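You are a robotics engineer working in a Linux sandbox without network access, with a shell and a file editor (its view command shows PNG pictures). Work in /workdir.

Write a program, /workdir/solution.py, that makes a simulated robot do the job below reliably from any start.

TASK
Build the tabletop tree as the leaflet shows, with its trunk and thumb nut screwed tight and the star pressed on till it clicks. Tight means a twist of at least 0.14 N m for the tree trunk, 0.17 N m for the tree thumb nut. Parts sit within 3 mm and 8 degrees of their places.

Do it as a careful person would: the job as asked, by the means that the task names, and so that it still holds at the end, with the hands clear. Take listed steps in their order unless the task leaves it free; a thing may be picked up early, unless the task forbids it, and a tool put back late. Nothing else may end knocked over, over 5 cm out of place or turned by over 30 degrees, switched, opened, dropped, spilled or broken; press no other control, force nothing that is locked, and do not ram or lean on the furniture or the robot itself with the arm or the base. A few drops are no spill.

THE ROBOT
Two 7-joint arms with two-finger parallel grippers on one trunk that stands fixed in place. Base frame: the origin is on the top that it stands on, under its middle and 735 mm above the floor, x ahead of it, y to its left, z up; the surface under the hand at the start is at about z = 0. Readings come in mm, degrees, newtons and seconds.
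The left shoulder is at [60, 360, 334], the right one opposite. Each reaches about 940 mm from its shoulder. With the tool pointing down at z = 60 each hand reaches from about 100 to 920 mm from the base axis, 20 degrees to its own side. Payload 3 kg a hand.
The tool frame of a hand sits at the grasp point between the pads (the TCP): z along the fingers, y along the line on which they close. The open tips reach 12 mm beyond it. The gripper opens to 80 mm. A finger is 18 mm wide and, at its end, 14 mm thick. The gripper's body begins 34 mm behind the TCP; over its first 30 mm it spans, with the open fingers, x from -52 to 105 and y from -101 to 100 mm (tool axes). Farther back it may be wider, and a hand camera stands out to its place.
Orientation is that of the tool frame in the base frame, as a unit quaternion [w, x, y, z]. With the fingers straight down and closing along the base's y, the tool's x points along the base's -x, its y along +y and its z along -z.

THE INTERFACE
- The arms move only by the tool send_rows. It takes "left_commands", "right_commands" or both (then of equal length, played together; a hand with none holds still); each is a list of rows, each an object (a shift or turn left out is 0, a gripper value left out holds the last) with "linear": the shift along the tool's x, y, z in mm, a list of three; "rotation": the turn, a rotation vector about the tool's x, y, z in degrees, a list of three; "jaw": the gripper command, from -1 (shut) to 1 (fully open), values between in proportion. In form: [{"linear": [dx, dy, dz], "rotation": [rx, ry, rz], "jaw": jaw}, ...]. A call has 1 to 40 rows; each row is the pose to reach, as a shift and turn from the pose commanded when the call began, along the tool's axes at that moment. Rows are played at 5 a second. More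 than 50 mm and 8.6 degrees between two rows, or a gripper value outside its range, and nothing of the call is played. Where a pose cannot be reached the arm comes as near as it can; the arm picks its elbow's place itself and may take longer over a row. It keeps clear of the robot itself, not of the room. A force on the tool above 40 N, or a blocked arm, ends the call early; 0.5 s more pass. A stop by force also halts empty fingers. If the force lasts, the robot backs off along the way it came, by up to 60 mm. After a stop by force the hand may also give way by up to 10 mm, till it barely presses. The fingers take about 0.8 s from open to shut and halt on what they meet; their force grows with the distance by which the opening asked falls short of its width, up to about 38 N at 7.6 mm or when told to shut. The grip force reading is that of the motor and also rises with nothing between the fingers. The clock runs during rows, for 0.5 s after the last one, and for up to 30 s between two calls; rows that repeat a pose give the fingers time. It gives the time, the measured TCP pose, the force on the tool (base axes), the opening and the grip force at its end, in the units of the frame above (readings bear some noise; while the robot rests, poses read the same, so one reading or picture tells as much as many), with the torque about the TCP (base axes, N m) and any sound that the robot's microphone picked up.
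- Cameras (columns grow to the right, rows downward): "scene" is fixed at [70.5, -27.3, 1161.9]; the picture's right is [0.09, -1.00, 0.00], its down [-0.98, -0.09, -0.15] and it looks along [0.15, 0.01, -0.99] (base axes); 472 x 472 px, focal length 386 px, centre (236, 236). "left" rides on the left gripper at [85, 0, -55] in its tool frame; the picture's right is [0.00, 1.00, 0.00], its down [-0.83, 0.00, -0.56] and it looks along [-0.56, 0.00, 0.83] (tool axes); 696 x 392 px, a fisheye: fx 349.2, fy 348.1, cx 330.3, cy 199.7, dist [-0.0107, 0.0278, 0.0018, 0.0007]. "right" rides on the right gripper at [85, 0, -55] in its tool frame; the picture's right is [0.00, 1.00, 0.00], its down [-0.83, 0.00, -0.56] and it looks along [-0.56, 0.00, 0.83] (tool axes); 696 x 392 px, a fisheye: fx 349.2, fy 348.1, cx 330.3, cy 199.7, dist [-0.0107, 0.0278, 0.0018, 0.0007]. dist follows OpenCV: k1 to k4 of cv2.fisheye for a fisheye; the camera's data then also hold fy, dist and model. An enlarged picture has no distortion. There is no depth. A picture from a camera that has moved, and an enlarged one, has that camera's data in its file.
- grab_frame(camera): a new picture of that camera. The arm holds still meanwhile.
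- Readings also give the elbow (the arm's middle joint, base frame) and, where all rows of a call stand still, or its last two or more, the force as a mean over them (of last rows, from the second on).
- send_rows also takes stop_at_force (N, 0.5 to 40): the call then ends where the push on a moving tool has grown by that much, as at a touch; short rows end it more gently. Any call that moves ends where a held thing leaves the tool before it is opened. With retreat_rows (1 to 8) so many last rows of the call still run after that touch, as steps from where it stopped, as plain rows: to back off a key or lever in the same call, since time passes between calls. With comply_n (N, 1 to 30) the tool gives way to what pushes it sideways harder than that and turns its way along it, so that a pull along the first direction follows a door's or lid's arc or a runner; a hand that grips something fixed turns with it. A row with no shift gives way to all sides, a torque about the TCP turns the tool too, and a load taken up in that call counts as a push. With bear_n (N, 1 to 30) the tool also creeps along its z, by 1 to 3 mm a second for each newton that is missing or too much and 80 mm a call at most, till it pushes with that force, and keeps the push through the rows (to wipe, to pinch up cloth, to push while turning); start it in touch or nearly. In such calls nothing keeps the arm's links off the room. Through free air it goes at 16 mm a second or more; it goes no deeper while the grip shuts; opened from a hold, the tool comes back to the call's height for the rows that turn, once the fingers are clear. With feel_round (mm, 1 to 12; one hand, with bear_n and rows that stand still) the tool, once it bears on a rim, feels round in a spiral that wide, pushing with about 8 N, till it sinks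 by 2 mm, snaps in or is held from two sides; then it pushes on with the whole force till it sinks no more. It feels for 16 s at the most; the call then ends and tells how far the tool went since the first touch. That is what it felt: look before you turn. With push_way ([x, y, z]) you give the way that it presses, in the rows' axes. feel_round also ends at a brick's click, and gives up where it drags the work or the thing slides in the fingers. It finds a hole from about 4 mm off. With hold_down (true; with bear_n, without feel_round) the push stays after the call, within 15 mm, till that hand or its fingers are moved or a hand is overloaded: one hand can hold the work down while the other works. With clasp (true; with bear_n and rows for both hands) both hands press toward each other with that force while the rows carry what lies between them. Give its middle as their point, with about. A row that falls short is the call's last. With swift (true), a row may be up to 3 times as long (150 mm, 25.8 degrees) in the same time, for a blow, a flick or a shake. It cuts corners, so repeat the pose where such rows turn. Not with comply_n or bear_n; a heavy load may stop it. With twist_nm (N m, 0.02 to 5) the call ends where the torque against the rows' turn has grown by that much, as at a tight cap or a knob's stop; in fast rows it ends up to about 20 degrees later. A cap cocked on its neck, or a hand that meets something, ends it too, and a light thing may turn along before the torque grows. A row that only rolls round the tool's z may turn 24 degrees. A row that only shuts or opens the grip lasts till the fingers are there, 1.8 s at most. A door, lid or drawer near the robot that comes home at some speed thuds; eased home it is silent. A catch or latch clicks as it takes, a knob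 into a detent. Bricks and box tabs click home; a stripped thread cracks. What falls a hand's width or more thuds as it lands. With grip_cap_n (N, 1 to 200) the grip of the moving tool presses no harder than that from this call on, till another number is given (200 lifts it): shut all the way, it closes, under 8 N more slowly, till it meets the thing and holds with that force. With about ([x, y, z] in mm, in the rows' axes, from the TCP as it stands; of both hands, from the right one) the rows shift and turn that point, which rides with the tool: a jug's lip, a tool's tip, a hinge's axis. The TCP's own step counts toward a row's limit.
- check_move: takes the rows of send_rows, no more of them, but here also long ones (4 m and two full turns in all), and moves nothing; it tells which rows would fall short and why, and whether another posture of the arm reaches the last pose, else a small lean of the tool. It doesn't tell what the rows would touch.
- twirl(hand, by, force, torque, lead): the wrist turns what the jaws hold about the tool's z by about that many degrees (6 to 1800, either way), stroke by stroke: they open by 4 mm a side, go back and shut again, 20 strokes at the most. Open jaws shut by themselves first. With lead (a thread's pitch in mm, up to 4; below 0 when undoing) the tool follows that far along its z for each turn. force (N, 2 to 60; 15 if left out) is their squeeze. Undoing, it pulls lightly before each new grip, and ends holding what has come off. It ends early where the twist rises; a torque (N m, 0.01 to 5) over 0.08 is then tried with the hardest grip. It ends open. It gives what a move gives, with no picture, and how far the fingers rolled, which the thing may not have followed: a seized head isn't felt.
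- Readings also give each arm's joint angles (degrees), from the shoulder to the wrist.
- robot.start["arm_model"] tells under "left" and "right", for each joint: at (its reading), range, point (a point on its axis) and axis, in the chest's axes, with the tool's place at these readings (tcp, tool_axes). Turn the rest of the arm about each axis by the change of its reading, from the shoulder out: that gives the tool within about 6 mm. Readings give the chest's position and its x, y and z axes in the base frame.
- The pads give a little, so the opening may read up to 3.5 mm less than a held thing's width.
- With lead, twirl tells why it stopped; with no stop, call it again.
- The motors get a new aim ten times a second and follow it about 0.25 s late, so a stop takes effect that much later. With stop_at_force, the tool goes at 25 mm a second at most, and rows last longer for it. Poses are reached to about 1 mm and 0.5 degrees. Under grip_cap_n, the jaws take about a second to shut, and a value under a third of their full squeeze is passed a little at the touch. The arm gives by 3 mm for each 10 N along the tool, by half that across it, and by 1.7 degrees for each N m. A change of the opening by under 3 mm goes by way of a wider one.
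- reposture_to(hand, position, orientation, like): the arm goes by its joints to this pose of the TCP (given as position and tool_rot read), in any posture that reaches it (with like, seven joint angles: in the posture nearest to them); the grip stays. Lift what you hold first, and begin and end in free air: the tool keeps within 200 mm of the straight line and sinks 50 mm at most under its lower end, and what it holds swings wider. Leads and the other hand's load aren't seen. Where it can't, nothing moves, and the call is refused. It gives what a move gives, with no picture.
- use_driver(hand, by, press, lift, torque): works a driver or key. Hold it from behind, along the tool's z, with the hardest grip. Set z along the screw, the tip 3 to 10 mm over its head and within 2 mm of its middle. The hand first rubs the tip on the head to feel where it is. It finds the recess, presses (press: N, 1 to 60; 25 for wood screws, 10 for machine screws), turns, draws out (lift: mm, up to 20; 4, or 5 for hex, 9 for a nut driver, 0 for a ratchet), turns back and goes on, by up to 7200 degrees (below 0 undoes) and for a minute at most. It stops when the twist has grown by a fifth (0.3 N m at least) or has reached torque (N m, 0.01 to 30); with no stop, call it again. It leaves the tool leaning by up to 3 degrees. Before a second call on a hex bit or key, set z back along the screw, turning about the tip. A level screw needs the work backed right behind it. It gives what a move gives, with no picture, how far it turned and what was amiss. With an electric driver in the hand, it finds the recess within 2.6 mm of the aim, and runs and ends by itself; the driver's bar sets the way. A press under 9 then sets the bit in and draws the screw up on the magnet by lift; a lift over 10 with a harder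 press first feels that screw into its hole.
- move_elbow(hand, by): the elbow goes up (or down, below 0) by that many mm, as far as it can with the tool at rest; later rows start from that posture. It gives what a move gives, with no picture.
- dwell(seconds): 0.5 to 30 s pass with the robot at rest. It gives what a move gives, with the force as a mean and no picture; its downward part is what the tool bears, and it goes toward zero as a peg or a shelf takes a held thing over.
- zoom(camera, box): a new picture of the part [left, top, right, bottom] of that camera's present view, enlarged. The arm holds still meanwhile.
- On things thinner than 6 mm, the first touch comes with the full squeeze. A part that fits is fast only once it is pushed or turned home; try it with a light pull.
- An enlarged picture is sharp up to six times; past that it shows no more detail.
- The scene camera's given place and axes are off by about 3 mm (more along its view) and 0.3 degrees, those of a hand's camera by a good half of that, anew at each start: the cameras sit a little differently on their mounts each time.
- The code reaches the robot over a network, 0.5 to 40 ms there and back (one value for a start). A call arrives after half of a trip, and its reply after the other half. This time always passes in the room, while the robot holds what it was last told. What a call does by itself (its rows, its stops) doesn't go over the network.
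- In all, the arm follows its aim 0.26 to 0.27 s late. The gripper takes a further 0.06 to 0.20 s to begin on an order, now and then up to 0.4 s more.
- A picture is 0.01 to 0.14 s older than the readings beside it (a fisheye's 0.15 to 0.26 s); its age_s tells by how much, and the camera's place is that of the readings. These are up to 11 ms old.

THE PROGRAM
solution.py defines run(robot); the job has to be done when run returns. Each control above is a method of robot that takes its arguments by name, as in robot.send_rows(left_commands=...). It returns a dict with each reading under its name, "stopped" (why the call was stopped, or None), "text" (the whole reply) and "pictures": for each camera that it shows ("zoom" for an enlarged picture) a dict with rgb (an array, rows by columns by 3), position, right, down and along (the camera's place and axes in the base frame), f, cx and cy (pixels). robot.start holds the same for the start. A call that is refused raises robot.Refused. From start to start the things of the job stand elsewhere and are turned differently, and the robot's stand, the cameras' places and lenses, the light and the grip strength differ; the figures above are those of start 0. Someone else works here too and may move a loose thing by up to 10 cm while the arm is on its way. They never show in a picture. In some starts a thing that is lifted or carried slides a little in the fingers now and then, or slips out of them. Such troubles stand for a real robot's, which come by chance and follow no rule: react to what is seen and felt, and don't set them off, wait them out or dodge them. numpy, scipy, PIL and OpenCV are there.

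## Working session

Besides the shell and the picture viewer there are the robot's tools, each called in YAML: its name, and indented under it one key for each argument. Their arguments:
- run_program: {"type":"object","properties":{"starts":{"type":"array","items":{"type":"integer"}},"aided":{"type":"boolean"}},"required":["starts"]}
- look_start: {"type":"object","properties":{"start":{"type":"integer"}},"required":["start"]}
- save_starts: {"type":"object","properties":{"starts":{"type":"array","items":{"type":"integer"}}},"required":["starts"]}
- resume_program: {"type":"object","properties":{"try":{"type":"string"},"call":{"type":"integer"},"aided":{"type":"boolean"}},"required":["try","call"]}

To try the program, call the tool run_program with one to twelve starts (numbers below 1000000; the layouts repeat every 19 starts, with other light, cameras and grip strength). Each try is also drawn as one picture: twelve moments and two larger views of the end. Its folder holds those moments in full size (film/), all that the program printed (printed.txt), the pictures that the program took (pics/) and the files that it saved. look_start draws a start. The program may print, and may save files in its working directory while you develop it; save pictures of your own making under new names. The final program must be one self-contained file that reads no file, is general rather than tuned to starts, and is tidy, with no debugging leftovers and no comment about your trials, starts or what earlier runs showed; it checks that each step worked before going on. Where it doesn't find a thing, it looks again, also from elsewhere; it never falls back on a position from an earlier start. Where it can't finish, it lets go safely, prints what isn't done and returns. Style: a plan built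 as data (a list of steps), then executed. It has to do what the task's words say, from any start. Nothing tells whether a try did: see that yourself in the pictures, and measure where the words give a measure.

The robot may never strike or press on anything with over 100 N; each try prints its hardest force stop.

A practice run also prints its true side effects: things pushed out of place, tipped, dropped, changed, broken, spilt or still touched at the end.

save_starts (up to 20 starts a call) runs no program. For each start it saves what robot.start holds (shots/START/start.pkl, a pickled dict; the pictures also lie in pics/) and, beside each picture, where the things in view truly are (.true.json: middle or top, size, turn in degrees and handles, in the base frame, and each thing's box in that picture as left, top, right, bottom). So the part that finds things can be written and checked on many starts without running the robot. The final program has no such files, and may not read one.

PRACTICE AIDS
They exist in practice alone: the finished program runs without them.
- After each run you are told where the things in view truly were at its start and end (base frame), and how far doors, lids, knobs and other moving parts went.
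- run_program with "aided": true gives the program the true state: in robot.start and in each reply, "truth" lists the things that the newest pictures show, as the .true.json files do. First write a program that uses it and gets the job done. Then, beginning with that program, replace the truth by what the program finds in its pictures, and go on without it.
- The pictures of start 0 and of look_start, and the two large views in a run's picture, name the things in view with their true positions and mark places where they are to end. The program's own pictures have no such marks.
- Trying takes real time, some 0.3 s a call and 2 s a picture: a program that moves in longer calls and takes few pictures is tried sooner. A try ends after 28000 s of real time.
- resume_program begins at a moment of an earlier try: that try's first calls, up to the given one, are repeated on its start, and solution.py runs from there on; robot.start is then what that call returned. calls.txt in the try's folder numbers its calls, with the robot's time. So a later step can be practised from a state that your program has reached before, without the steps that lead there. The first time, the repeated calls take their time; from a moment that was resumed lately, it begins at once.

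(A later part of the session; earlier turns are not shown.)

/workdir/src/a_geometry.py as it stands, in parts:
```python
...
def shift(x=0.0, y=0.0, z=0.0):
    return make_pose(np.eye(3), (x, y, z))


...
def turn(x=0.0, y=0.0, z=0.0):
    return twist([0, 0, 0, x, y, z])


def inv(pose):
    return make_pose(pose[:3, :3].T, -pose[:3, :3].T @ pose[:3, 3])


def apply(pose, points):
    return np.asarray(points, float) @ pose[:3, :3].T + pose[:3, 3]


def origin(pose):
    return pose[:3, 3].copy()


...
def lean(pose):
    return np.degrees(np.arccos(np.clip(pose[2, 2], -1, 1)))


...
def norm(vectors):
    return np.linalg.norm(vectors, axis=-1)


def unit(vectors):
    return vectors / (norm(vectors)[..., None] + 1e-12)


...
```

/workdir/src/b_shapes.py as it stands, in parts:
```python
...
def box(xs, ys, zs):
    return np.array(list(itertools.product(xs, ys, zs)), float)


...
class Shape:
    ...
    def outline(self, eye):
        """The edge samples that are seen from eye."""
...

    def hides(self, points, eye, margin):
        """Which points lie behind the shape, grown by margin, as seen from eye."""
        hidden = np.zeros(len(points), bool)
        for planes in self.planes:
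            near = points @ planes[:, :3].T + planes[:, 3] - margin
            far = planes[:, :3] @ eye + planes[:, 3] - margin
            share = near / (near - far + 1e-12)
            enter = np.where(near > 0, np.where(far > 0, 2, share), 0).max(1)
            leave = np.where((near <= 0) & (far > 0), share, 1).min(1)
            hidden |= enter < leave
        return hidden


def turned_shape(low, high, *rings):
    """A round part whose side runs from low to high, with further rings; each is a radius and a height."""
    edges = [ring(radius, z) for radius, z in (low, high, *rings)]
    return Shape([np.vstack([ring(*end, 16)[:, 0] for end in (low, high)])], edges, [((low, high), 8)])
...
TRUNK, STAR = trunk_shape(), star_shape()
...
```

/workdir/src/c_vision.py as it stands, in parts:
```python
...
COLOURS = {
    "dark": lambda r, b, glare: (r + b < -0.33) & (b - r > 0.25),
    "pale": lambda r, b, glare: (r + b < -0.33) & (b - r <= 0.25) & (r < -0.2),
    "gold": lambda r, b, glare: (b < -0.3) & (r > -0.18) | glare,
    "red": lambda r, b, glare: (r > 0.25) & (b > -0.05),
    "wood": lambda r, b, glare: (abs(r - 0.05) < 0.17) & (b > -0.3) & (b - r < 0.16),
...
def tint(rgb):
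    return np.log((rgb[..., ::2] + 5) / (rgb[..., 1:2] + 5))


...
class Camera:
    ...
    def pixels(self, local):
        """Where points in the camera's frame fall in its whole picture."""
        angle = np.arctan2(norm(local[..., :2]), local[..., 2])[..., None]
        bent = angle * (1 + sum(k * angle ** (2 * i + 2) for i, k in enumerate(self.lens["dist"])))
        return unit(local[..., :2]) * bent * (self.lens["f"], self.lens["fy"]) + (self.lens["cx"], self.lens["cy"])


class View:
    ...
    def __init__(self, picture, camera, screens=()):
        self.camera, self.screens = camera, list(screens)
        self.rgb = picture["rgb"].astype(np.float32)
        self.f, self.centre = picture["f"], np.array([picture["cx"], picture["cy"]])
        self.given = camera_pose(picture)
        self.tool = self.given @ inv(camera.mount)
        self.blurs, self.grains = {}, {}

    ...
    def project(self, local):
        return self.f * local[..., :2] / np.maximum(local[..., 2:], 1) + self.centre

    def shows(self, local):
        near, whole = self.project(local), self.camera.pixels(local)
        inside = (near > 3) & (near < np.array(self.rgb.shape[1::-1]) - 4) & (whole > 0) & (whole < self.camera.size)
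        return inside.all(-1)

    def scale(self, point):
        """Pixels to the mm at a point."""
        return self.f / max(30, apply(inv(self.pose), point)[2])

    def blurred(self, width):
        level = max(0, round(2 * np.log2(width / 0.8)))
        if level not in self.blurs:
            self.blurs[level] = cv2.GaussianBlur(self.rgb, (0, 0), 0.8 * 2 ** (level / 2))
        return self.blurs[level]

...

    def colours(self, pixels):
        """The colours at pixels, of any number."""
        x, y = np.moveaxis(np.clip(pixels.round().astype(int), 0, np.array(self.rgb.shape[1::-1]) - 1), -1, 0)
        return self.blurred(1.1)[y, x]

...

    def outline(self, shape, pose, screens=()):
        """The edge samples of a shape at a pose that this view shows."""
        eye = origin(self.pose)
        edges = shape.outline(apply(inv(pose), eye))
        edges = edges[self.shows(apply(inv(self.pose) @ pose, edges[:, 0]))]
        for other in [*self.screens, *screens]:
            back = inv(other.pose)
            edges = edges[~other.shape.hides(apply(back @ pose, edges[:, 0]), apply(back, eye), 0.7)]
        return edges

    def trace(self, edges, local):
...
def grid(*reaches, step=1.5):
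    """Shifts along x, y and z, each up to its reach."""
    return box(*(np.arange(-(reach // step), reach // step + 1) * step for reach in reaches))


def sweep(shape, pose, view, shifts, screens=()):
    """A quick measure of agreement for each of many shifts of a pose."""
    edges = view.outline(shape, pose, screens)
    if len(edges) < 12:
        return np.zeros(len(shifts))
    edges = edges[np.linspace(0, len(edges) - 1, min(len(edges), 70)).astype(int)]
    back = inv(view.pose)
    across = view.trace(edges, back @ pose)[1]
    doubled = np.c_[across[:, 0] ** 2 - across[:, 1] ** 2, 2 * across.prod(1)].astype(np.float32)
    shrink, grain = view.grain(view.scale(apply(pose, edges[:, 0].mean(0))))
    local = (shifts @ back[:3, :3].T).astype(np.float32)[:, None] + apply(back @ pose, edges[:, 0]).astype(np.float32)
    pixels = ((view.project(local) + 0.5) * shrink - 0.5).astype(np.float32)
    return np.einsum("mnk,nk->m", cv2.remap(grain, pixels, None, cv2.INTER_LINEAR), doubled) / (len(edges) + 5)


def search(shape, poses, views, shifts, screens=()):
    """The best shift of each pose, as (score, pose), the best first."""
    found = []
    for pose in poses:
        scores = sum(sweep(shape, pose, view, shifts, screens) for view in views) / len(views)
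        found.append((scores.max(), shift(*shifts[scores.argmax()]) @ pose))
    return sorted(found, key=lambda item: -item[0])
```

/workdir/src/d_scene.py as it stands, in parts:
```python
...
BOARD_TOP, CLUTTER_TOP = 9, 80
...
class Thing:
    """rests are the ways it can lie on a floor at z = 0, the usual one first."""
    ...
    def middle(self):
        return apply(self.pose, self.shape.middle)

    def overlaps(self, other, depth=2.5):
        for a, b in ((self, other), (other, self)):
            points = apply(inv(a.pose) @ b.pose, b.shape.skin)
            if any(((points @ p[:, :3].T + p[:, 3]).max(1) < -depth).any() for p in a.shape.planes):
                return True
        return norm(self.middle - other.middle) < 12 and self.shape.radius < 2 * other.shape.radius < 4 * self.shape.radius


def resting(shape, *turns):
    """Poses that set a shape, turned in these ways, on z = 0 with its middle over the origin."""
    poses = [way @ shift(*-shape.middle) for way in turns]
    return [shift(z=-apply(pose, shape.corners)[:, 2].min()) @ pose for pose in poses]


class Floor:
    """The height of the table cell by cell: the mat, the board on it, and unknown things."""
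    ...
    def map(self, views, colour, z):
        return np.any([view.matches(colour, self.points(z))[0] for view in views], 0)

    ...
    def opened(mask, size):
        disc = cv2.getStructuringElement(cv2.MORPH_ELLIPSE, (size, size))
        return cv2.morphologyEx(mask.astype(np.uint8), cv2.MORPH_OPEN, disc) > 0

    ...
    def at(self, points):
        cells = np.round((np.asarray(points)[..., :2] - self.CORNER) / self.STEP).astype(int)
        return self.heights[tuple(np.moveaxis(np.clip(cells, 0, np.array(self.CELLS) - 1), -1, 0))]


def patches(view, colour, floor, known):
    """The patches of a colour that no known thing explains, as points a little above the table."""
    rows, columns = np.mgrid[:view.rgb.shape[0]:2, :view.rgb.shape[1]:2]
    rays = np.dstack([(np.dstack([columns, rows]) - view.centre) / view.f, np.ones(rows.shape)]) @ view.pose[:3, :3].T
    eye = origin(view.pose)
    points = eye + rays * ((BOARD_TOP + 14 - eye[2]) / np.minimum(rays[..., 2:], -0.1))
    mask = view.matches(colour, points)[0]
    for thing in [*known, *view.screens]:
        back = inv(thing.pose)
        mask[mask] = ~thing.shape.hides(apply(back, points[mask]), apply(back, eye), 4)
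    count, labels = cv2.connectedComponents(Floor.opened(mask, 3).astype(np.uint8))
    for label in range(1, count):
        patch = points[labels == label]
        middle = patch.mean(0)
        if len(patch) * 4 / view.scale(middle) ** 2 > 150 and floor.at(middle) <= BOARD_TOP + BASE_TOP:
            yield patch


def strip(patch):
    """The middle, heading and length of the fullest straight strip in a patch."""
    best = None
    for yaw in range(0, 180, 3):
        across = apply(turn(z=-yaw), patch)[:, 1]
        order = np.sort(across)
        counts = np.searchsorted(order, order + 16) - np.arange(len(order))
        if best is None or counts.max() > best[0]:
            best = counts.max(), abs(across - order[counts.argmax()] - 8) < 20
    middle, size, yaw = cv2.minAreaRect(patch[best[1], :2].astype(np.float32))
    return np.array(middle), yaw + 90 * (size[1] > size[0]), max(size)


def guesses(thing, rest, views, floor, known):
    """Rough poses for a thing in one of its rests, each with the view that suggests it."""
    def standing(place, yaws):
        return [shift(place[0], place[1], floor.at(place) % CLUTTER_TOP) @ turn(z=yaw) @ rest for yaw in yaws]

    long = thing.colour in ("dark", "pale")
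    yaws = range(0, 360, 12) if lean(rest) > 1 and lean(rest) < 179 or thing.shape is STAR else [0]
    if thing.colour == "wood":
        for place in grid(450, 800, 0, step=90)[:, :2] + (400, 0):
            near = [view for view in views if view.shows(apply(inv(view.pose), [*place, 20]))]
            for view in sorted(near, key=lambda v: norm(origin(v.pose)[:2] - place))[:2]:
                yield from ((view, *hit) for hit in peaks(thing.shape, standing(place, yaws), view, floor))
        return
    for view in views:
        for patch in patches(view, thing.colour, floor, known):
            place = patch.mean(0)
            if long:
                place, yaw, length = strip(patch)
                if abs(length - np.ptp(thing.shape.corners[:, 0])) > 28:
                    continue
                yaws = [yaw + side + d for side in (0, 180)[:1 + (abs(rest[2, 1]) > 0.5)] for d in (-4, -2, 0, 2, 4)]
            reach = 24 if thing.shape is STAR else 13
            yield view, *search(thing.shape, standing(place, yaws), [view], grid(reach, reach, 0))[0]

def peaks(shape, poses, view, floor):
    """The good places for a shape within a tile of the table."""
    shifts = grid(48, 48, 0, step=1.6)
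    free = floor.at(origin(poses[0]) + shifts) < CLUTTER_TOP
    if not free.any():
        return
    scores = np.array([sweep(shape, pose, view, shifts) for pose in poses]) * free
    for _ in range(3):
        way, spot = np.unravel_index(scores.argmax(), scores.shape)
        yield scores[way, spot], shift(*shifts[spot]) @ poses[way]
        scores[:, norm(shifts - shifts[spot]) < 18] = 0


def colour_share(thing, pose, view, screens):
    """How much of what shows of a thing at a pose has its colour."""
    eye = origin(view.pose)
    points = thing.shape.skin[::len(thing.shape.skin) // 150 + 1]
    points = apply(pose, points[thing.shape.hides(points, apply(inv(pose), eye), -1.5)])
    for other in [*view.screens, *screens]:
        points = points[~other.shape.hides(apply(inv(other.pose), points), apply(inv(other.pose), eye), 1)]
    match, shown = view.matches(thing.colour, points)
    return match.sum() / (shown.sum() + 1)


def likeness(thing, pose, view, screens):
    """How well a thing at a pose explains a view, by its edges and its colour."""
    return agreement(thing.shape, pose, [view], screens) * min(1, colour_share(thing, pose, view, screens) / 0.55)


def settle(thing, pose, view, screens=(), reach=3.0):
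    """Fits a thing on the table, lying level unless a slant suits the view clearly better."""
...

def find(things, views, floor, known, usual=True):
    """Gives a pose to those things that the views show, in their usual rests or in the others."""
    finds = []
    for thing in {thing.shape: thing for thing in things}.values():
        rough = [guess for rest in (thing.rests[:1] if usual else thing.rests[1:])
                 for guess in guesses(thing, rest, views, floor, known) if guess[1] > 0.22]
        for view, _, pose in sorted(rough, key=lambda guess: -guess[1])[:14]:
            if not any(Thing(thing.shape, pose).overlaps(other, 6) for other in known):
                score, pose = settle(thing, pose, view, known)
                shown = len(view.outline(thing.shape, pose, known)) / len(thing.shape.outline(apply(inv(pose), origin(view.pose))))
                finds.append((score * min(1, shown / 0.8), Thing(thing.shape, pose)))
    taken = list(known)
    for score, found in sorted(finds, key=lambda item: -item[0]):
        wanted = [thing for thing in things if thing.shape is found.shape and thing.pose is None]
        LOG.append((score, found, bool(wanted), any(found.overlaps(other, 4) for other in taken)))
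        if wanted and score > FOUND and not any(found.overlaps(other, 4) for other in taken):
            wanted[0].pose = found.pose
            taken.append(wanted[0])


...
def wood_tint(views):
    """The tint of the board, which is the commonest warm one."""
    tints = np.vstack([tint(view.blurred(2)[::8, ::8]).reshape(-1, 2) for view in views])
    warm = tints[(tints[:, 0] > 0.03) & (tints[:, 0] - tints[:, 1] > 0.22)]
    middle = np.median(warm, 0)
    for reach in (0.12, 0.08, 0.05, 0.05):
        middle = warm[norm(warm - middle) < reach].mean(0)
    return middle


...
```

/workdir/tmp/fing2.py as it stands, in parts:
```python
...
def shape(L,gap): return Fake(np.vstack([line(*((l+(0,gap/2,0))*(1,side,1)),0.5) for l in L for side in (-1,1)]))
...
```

View /workdir/tmp/m.png

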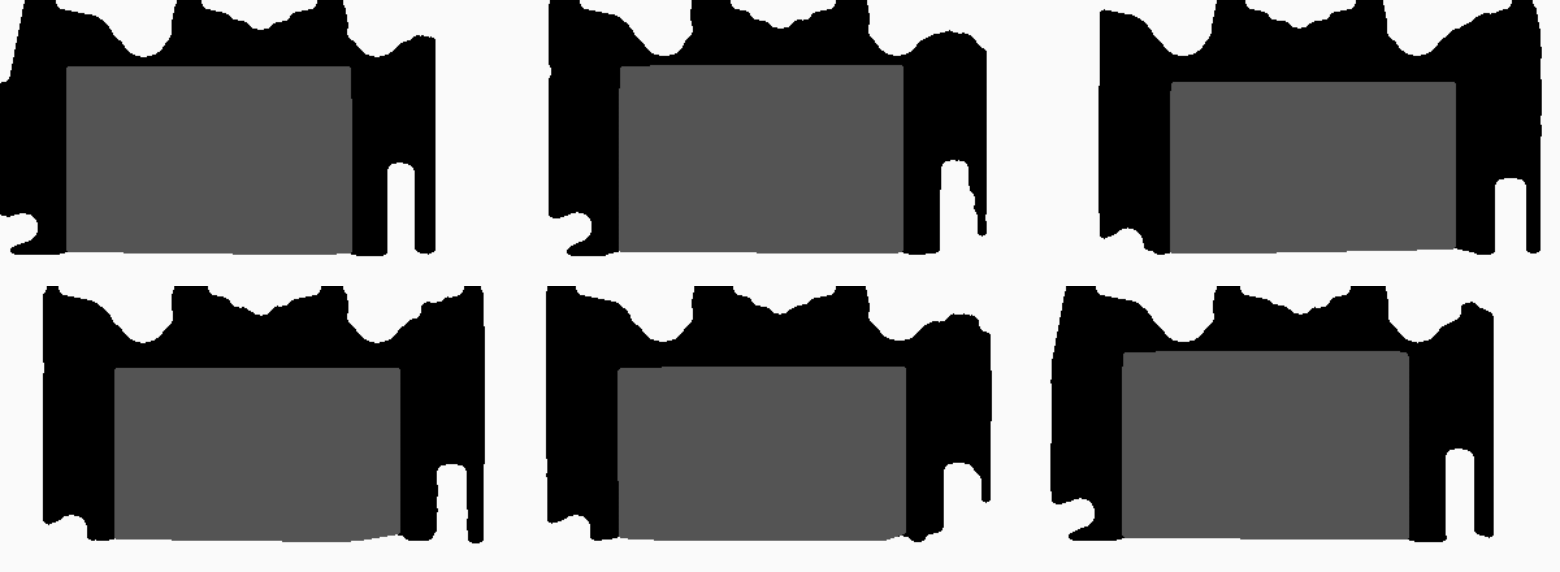

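```bash
cd /workdir && python -m cProfile -s cumtime tmp/det.py 0 2>&1 | grep -v "^$" | sed -n 6,40p | cut -c1-130; cat >> tmp/det.py <<'E'
print([(nm[x[1].shape],round(float(x[0]),2),x[1].middle.round().tolist(),x[2:]) for x in LOG if norm(x[1].middle[:2]-[248,-77])<60])
for v in V: print([np.round(np.hstack(strip(p))) for p in patches(v,'dark',F,[L]) if norm(p.mean(0)[:2]-[248,-77])<60])
E
python tmp/det.py 0 | tail -9
```

```text
         2143888 function calls (2126815 primitive calls) in 61.969 seconds
   Ordered by: cumulative time
   ncalls  tottime  percall  cumtime  percall filename:lineno(function)
    380/1    0.054    0.000   61.973   61.973 {built-in method builtins.exec}
        1    0.004    0.004   61.973   61.973 det.py:1(<module>)
        2    0.020    0.010   55.026   27.513 <string>:623(find)
     1765    0.343    0.000   45.706    0.026 <string>:557(guesses)
     2346    0.014    0.000   23.967    0.010 <string>:568(<genexpr>)
     2346    0.601    0.000   23.953    0.010 <string>:582(peaks)
      945    6.773    0.007   23.584    0.025 <string>:434(sweep)
      294    2.673    0.009   15.189    0.052 <string>:526(patches)
      262    0.291    0.001   12.842    0.049 <string>:326(matches)
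    15107   10.612    0.001   10.612    0.001 <string>:290(project)
     6577    0.914    0.000    8.857    0.001 <string>:293(shows)
       78    0.003    0.000    7.495    0.096 <string>:611(settle)
      134    0.011    0.000    6.265    0.047 <string>:418(fit)
      134    0.505    0.004    6.182    0.046 <string>:372(adjust)
     6577    1.460    0.000    6.168    0.001 <string>:268(pixels)
    79606    5.250    0.000    5.250    0.000 {method 'reduce' of 'numpy.ufunc' objects}
6861/6486    0.287    0.000    4.766    0.001 {built-in method builtins.sum}
       56    0.010    0.000    4.276    0.076 __init__.py:1(<module>)
     3292    4.178    0.001    4.178    0.001 {remap}
     1827    0.167    0.000    3.985    0.002 <string>:333(outline)
    30697    0.168    0.000    3.874    0.000 <string>:63(norm)
    30697    1.957    0.000    3.693    0.000 _linalg.py:2623(norm)
       40    0.030    0.001    3.536    0.088 <string>:449(search)
      659    0.006    0.000    3.460    0.005 <string>:453(<genexpr>)
      804    1.392    0.002    3.301    0.004 <string>:350(nearest_edges)
        1    0.000    0.000    2.679    2.679 <string>:1(<module>)
     1905    0.242    0.000    2.391    0.001 <string>:141(outline)
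        3    0.029    0.010    2.330    0.777 <string>:509(map)
      679    0.016    0.000    2.214    0.003 <string>:429(grid)
     3399    1.590    0.000    2.205    0.001 <string>:153(hides)
      690    0.441    0.001    2.171    0.003 <string>:98(box)
    38627    2.107    0.000    2.154    0.000 <string>:43(apply)
[('shortest dark bough', 0.69, [252.0, -62.0, 22.0], (False, False)), ('shortest dark bough', 0.67, [248.0, -94.0, 22.0], (False, False)), ('tree trunk', 0.2, [250.0, -134.0, 107.0], (False, False))]
[array([ 245., -117.,   95.,   32.])]
[]
[]
[]
[array([ 248., -112.,   84.,   39.]), array([253., -52.,  86.,  73.])]
[]
[]
[array([ 246., -109.,   85.,   58.]), array([252., -48.,  84.,  50.])]
```

```bash
cd /workdir && python - <<'E'
s=open('src/a_geometry.py').read()
s=s.replace("    return np.linalg.norm(vectors, axis=-1)\n",'    return np.sqrt(np.einsum("...i,...i", vectors, vectors))\n')
open('src/a_geometry.py','w').write(s)
s=open('src/b_shapes.py').read()
s=s.replace("    return np.array(list(itertools.product(xs, ys, zs)), float)\n","    return np.stack(np.meshgrid(xs, ys, zs), -1).reshape(-1, 3).astype(float)\n")
open('src/b_shapes.py','w').write(s)
s=open('src/c_vision.py').read()
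a=s.index("    local = (shifts @ back"); b=s.index("def search(")
s=s[:a]+'''    x, y, z = (np.add.outer(a, b) for a, b in zip((back[:3, :3] @ shifts.T).astype(np.float32),
                                                  apply(back @ pose, edges[:, 0]).T.astype(np.float32)))
    zoom, centre = np.float32(view.f * shrink) / z, ((view.centre + 0.5) * shrink - 0.5).astype(np.float32)
    seen = cv2.remap(grain, x * zoom + centre[0], y * zoom + centre[1], cv2.INTER_NEAREST)
    return seen.reshape(len(shifts), -1) @ doubled.ravel() / (len(edges) + 5)


'''+s[b:]
s=s.replace('''        bent = angle * (1 + sum(k * angle ** (2 * i + 2) for i, k in enumerate(self.lens["dist"])))
''','''        bent = angle * np.polyval([*self.lens["dist"][::-1], 1], angle * angle)
''')
a=s.index("    def colours(self"); b=s.index("    def outline(self, shape")
s=s[:a]+'''    def mask(self, colour):
        """Where the picture has a colour."""
        if colour not in self.masks:
            rgb = self.blurred(1.1)
            red, blue = tint(rgb)
            glare = cv2.inRange(rgb, (235,) * 3, (256,) * 3) > 0
            self.masks[colour] = COLOURS[colour](red - self.camera.wood[0], blue - self.camera.wood[1], glare)
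        return self.masks[colour]

    def matches(self, colour, points):
        """Which points of the room show in this view with a colour."""
        local = apply(inv(self.pose), points)
        x, y = np.moveaxis(self.project(local).round().astype(int), -1, 0)
        match = self.mask(colour)[y.clip(0, self.rgb.shape[0] - 1), x.clip(0, self.rgb.shape[1] - 1)]
        match[match] = self.shows(local[match])
        return match

'''+s[b:]
s=s.replace("self.blurs, self.grains = {}, {}","self.blurs, self.grains, self.masks = {}, {}, {}")
s=s.replace("    return np.log((rgb[..., ::2] + 5) / (rgb[..., 1:2] + 5))\n","    red, green, blue = cv2.split(cv2.log(rgb + 5))\n    return red - green, blue - green\n")
open('src/c_vision.py','w').write(s)

s=open('src/d_scene.py').read()
s=s.replace("self.points(z))[0] for","self.points(z)) for")
a=s.index("def patches("); b=s.index("def strip(")
s=s[:a]+'''def patches(view, colour, floor, known):
    """The patches of a colour that no known thing explains, as points a little above the table."""
    mask = Floor.opened(view.mask(colour)[::2, ::2], 3)
    rows, columns = np.nonzero(mask)
    eye = origin(view.pose)
    rays = np.c_[(2 * np.c_[columns, rows] - view.centre) / view.f, np.ones(len(rows))] @ view.pose[:3, :3].T
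    points = eye + rays * (BOARD_TOP + 14 - eye[2]) / np.minimum(rays[:, 2:], -0.1)
    keep = view.shows(apply(inv(view.pose), points))
    for thing in [*known, *view.screens]:
        keep[keep] = ~thing.hides(points[keep], eye, 4)
    mask[rows, columns] = keep
    labels = cv2.connectedComponents(cv2.dilate(mask.astype(np.uint8), np.ones((7, 7))))[1][rows, columns] * keep
    found = [points[labels == label] for label in np.unique(labels[keep])]
    return [patch for patch in found
            if 4 * len(patch) > 150 * view.scale(patch[0]) ** 2 and floor.at(patch.mean(0)) < CLUTTER_TOP]


'''+s[b:]
a=s.index("def strip("); b=s.index("def peaks(")
s=s[:a]+'''def strip(patch):
    """The middle, heading and length of the fullest straight strip in a patch."""
    yaws = np.radians(np.arange(0, 180, 4))
    across = (patch[:, :2] - patch[:, :2].mean(0)) @ [-np.sin(yaws), np.cos(yaws)]
    offsets = np.arange(-60, 61, 6)
    counts = (abs(across[::len(patch) // 300 + 1, :, None] - offsets) < 9).sum(0)
    way, offset = np.unravel_index(counts.argmax(), counts.shape)
    inside = abs(across[:, way] - offsets[offset]) < 22
    middle, size, yaw = cv2.minAreaRect(patch[inside, :2].astype(np.float32))
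    return np.array(middle), yaw + 90 * (size[1] > size[0]), max(size)


def guesses(thing, rest, views, floor, marks):
    """Rough poses for a thing in one of its rests, as (score, pose, view). marks are its colour's patches."""
    def standing(place, yaws):
        return [shift(*place[:2], floor.at(place) % CLUTTER_TOP) @ turn(z=yaw) @ rest for yaw in yaws]

    yaws = range(0, 360, 12) if 1 < lean(rest) < 179 or thing.shape is STAR else [0]
    if thing.colour == "wood":
        for place in grid(450, 720, 0, step=90) + (400, 0, 20):
            near = [view for view in views if view.shows(apply(inv(view.pose), place))]
            for view in sorted(near, key=lambda v: norm(origin(v.pose) - place))[:2]:
                yield from ((*peak, view) for peak in peaks(thing.shape, standing(place, yaws), view, floor))
    for view, patch in marks:
        place = patch.mean(0)
        if thing.colour in ("dark", "pale"):
            place, yaw, length = strip(patch)
            if abs(length - np.ptp(thing.shape.corners[:, 0])) > 25:
                continue
            yaws = [yaw + side + off for side in (0, 180)[:1 + (abs(rest[2, 1]) > 0.5)] for off in (-4, -2, 0, 2, 4)]
        reach = 24 if thing.shape is STAR else 14
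        yield *search(thing.shape, standing(place, yaws), [view], grid(reach, reach, 0))[0], view


'''+s[b:]
a=s.index("def colour_share("); b=s.index("def likeness(")
s=s[:a]+'''def colour_share(thing, pose, view, screens):
    """How much of what shows of a thing at a pose has its colour."""
    eye = origin(view.pose)
    points = apply(pose, thing.shape.skin[::len(thing.shape.skin) // 150 + 1])
    points = points[Thing(thing.shape, pose).hides(points, eye, -1.5) & view.shows(apply(inv(view.pose), points))]
    for other in [*view.screens, *screens]:
        points = points[~other.hides(points, eye, 1)]
    return view.matches(thing.colour, points).sum() / (len(points) + 1)


'''+s[b:]
a=s.index("def find(things"); b=s.index("    taken = list(known)")
s=s[:a]+'''def grounded(thing, pose, rest, view, floor):
    """Slides a pose along the line of sight to the level of the table where it lies."""
    middle = apply(pose, thing.shape.middle)
    ray = middle - origin(view.pose)
    return shift(*ray * (floor.at(middle) % CLUTTER_TOP + rest[2, 3] - pose[2, 3]) / ray[2]) @ pose


def find(things, views, floor, known, usual=True):
    """Gives a pose to those things that the views show, in their usual rests or in the others."""
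    marks = {colour: [(view, patch) for view in views if colour != "wood" for patch in patches(view, colour, floor, known)]
             for colour in {thing.colour for thing in things}}
    finds = []
    for thing in {thing.shape: thing for thing in things}.values():
        for rest in thing.rests[:1] if usual else thing.rests[1:]:
            rough = sorted(guesses(thing, rest, views, floor, marks[thing.colour]), key=lambda guess: -guess[0])
            tried = []
            for score, pose, view in rough:
                found = Thing(thing.shape, grounded(thing, pose, rest, view, floor))
                if score < max(0.2, 0.6 * rough[0][0]) or len(tried) > 3 + 2 * sum(t.shape is thing.shape for t in things):
                    break
                if sum(norm(found.middle - place) < 15 for place in tried) < 2 and not found.overlaps(known, 6):
                    tried.append(found.middle)
                    score, found.pose = settle(thing, found.pose, view, known)
                    finds.append((score * min(1, view.share(thing.shape, found.pose, known) / 0.8), found))
'''+s[b:]
s=s.replace("any(found.overlaps(other, 4) for other in taken)","found.overlaps(taken, 4)")
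a=s.index("    def overlaps("); b=s.index("def resting(")
s=s[:a]+'''    def hides(self, points, eye, margin):
        back = inv(self.pose)
        return self.shape.hides(apply(back, points), apply(back, eye), margin)

    def overlaps(self, others, depth):
        """Whether the thing and one of the others reach into each other by more than depth."""
        for other in others:
            if norm(self.middle - other.middle) < self.shape.radius + other.shape.radius:
                for a, b in ((self, other), (other, self)):
                    points = apply(inv(a.pose), np.vstack([apply(b.pose, b.shape.skin), b.middle]))
                    if any(((points @ p[:, :3].T + p[:, 3]).max(1) < -depth).any() for p in a.shape.planes):
                        return True
        return False


'''+s[b:]
s=s.replace("np.vstack([tint(view.blurred(2)[::8, ::8]).reshape(-1, 2) for view in views])","np.vstack([np.dstack(tint(view.blurred(1.1)[::8, ::8])).reshape(-1, 2) for view in views])")
open('src/d_scene.py','w').write(s)
s=open('src/c_vision.py').read()
s=s.replace('''            back = inv(other.pose)
            edges = edges[~other.shape.hides(apply(back @ pose, edges[:, 0]), apply(back, eye), 0.7)]
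        return edges
''','''            edges = edges[~other.hides(apply(pose, edges[:, 0]), eye, 0.7)]
        return edges

    def share(self, shape, pose, screens=()):
        """How much of a shape's outline is neither hidden nor out of the picture."""
        return len(self.outline(shape, pose, screens)) / (len(shape.outline(apply(inv(pose), origin(self.pose)))) + 1)
''')
open('src/c_vision.py','w').write(s)
s=open('src/b_shapes.py').read()
s=s.replace('''        hidden = np.zeros(len(points), bool)
        for planes in self.planes:
''','''        hidden = np.zeros(len(points), bool)
        if (norm(np.cross(unit(points - eye), self.middle - eye)) > self.radius + 5).all():
            return hidden
        for planes in self.planes:
''')
open('src/b_shapes.py','w').write(s)
E
head -n -2 tmp/det.py > tmp/d2 && mv tmp/d2 tmp/det.py; python tmp/det.py 0 1 2 8 15 17
```

```text
0 [array([ 0.22, -0.29], dtype=float32), array([ 0.19, -0.26], dtype=float32)] [ -36. -800.] [744. 536.] leaf [170.  -6. -26.] 0.0 2.5s
15.9s
   base 0.80 e3 tilt 6/0 | trunk 0.73 e2 | collar 0.89 e3 | thumb nut 0.83 e3 | star 0.83 e2 | wooden bead 0.86 e4 tilt 6/0 | wooden bead 0.86 e3 | wooden bead 0.84 e5 | longest dark 0.92 e3 | longest pale 0.88 e1 | long dark 0.86 e2 | long pale 0.88 e3 | short dark 0.89 e2 | short pale 0.89 e2 | shortest dark 0.91 e4 | shortest pale 0.88 e1
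   false: [('tree trunk', 0.22, [492.0, -290.0, 107.0])]
1 [array([ 0.16, -0.25], dtype=float32), array([ 0.19, -0.28], dtype=float32)] [ -40. -712.] [744. 632.] leaf [166.   0. -26.] 0.0 2.2s
16.8s
   base 0.67 e2 tilt 5/0 | trunk 0.79 e3 | collar 0.94 e3 | thumb nut 0.88 e3 | star 0.88 e3 | wooden bead 0.86 e3 tilt 8/0 | wooden bead 0.86 e4 | wooden bead 0.84 e3 | longest dark 0.93 e3 | longest pale 0.93 e3 | long dark 0.82 e2 | long pale 0.92 e3 | short dark 0.93 e4 | short pale 0.90 e9 tilt 4/6 | shortest dark 0.90 e4 | shortest pale 0.90 e3
   false: [('tree trunk', 0.26, [489.0, -187.0, 107.0])]
2 [array([ 0.14, -0.23], dtype=float32), array([ 0.15, -0.21], dtype=float32)] [ -36. -620.] [740. 740.] leaf [166.  -2. -26.] 0.0 2.2s
17.2s
   base 0.69 e4 | trunk 0.88 e5 | collar 0.89 e4 | thumb nut 0.88 e4 | star 0.90 e2 tilt 3/0 | wooden bead 0.86 e5 | wooden bead 0.85 e5 | wooden bead 0.84 e4 | longest dark 0.93 e3 | longest pale 0.92 e3 tilt 2/0 | long dark 0.91 e3 | long pale 0.93 e5 | short dark 0.88 e3 | short pale 0.90 e5 | shortest dark 0.84 e3 | shortest pale 0.89 e5
   false: [('tree trunk', 0.78, [539.0, -92.0, 106.0]), ('tree trunk', 0.44, [545.0, -139.0, 107.0]), ('tree trunk', 0.31, [517.0, 594.0, 98.0])]
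8 [array([ 0.19, -0.28], dtype=float32), array([ 0.21, -0.31], dtype=float32)] [ -36. -668.] [748. 688.] leaf [166.  -4. -26.] 0.0 2.2s
16.2s
   base 0.64 e6 | trunk 0.78 e7 tilt 1/0 | collar 0.91 e3 | thumb nut 0.89 e7 | star 0.87 e2 | wooden bead 0.85 e1 | wooden bead 0.83 e1 | wooden bead 0.82 e2 | longest dark 0.91 e1 | longest pale 0.92 e2 | long dark 0.90 e6 | long pale 0.89 e3 | short dark 0.91 e3 | short pale 0.90 e6 tilt 10/10 | shortest dark 0.82 e1 | shortest pale 0.88 e1
   false: [('tree thumb nut', 0.88, [527.0, -264.0, 13.0]), ('tree star', 0.0, [544.0, -256.0, 45.0])]
15 [array([ 0.16, -0.24], dtype=float32), array([ 0.11, -0.21], dtype=float32)] [ -40. -720.] [744. 648.] leaf [166.  -2. -26.] 0.0 2.2s
17.2s
   base 0.74 e3 tilt 8/0 | trunk 0.78 e2 | collar 0.93 e1 | thumb nut 0.92 e9 | star 0.88 e3 | wooden bead 0.85 e9 | wooden bead 0.85 e3 | wooden bead 0.83 e2 | longest dark 0.87 e4 tilt 3/0 | longest pale 0.85 e1 tilt 4/0 | long dark 0.88 e4 | long pale 0.93 e3 | short dark 0.87 e7 | short pale 0.81 e1 | shortest dark 0.86 e7 | shortest pale 0.89 e7
   false: [('tree thumb nut', 0.91, [283.0, -20.0, 13.0])]
17 [array([ 0.12, -0.2 ], dtype=float32), array([ 0.16, -0.25], dtype=float32)] [ -36. -768.] [744. 592.] leaf [166.  -4. -26.] 0.0 2.5s
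15.9s
17.2s
   base 0.79 e5 tilt 7/0 | trunk 0.54 e2 | collar 0.87 e3 | thumb nut 0.86 e1 | star 0.81 e1 | wooden bead 0.83 e2 | wooden bead 0.79 e2 | wooden bead 0.79 e2 | longest dark 0.89 e2 | longest pale 0.86 e2 | long dark 0.89 e3 | long pale 0.90 e2 | short dark 0.85 e3 | short pale 0.84 e1 | shortest dark 0.80 e5 tilt 87/98 | shortest pale 0.81 e2
   false: [('shortest dark bough', 0.45, [141.0, 70.0, 13.0]), ('shortest dark bough', 0.37, [146.0, 64.0, 13.0]), ('tree trunk', 0.22, [489.0, -238.0, 107.0])]
```

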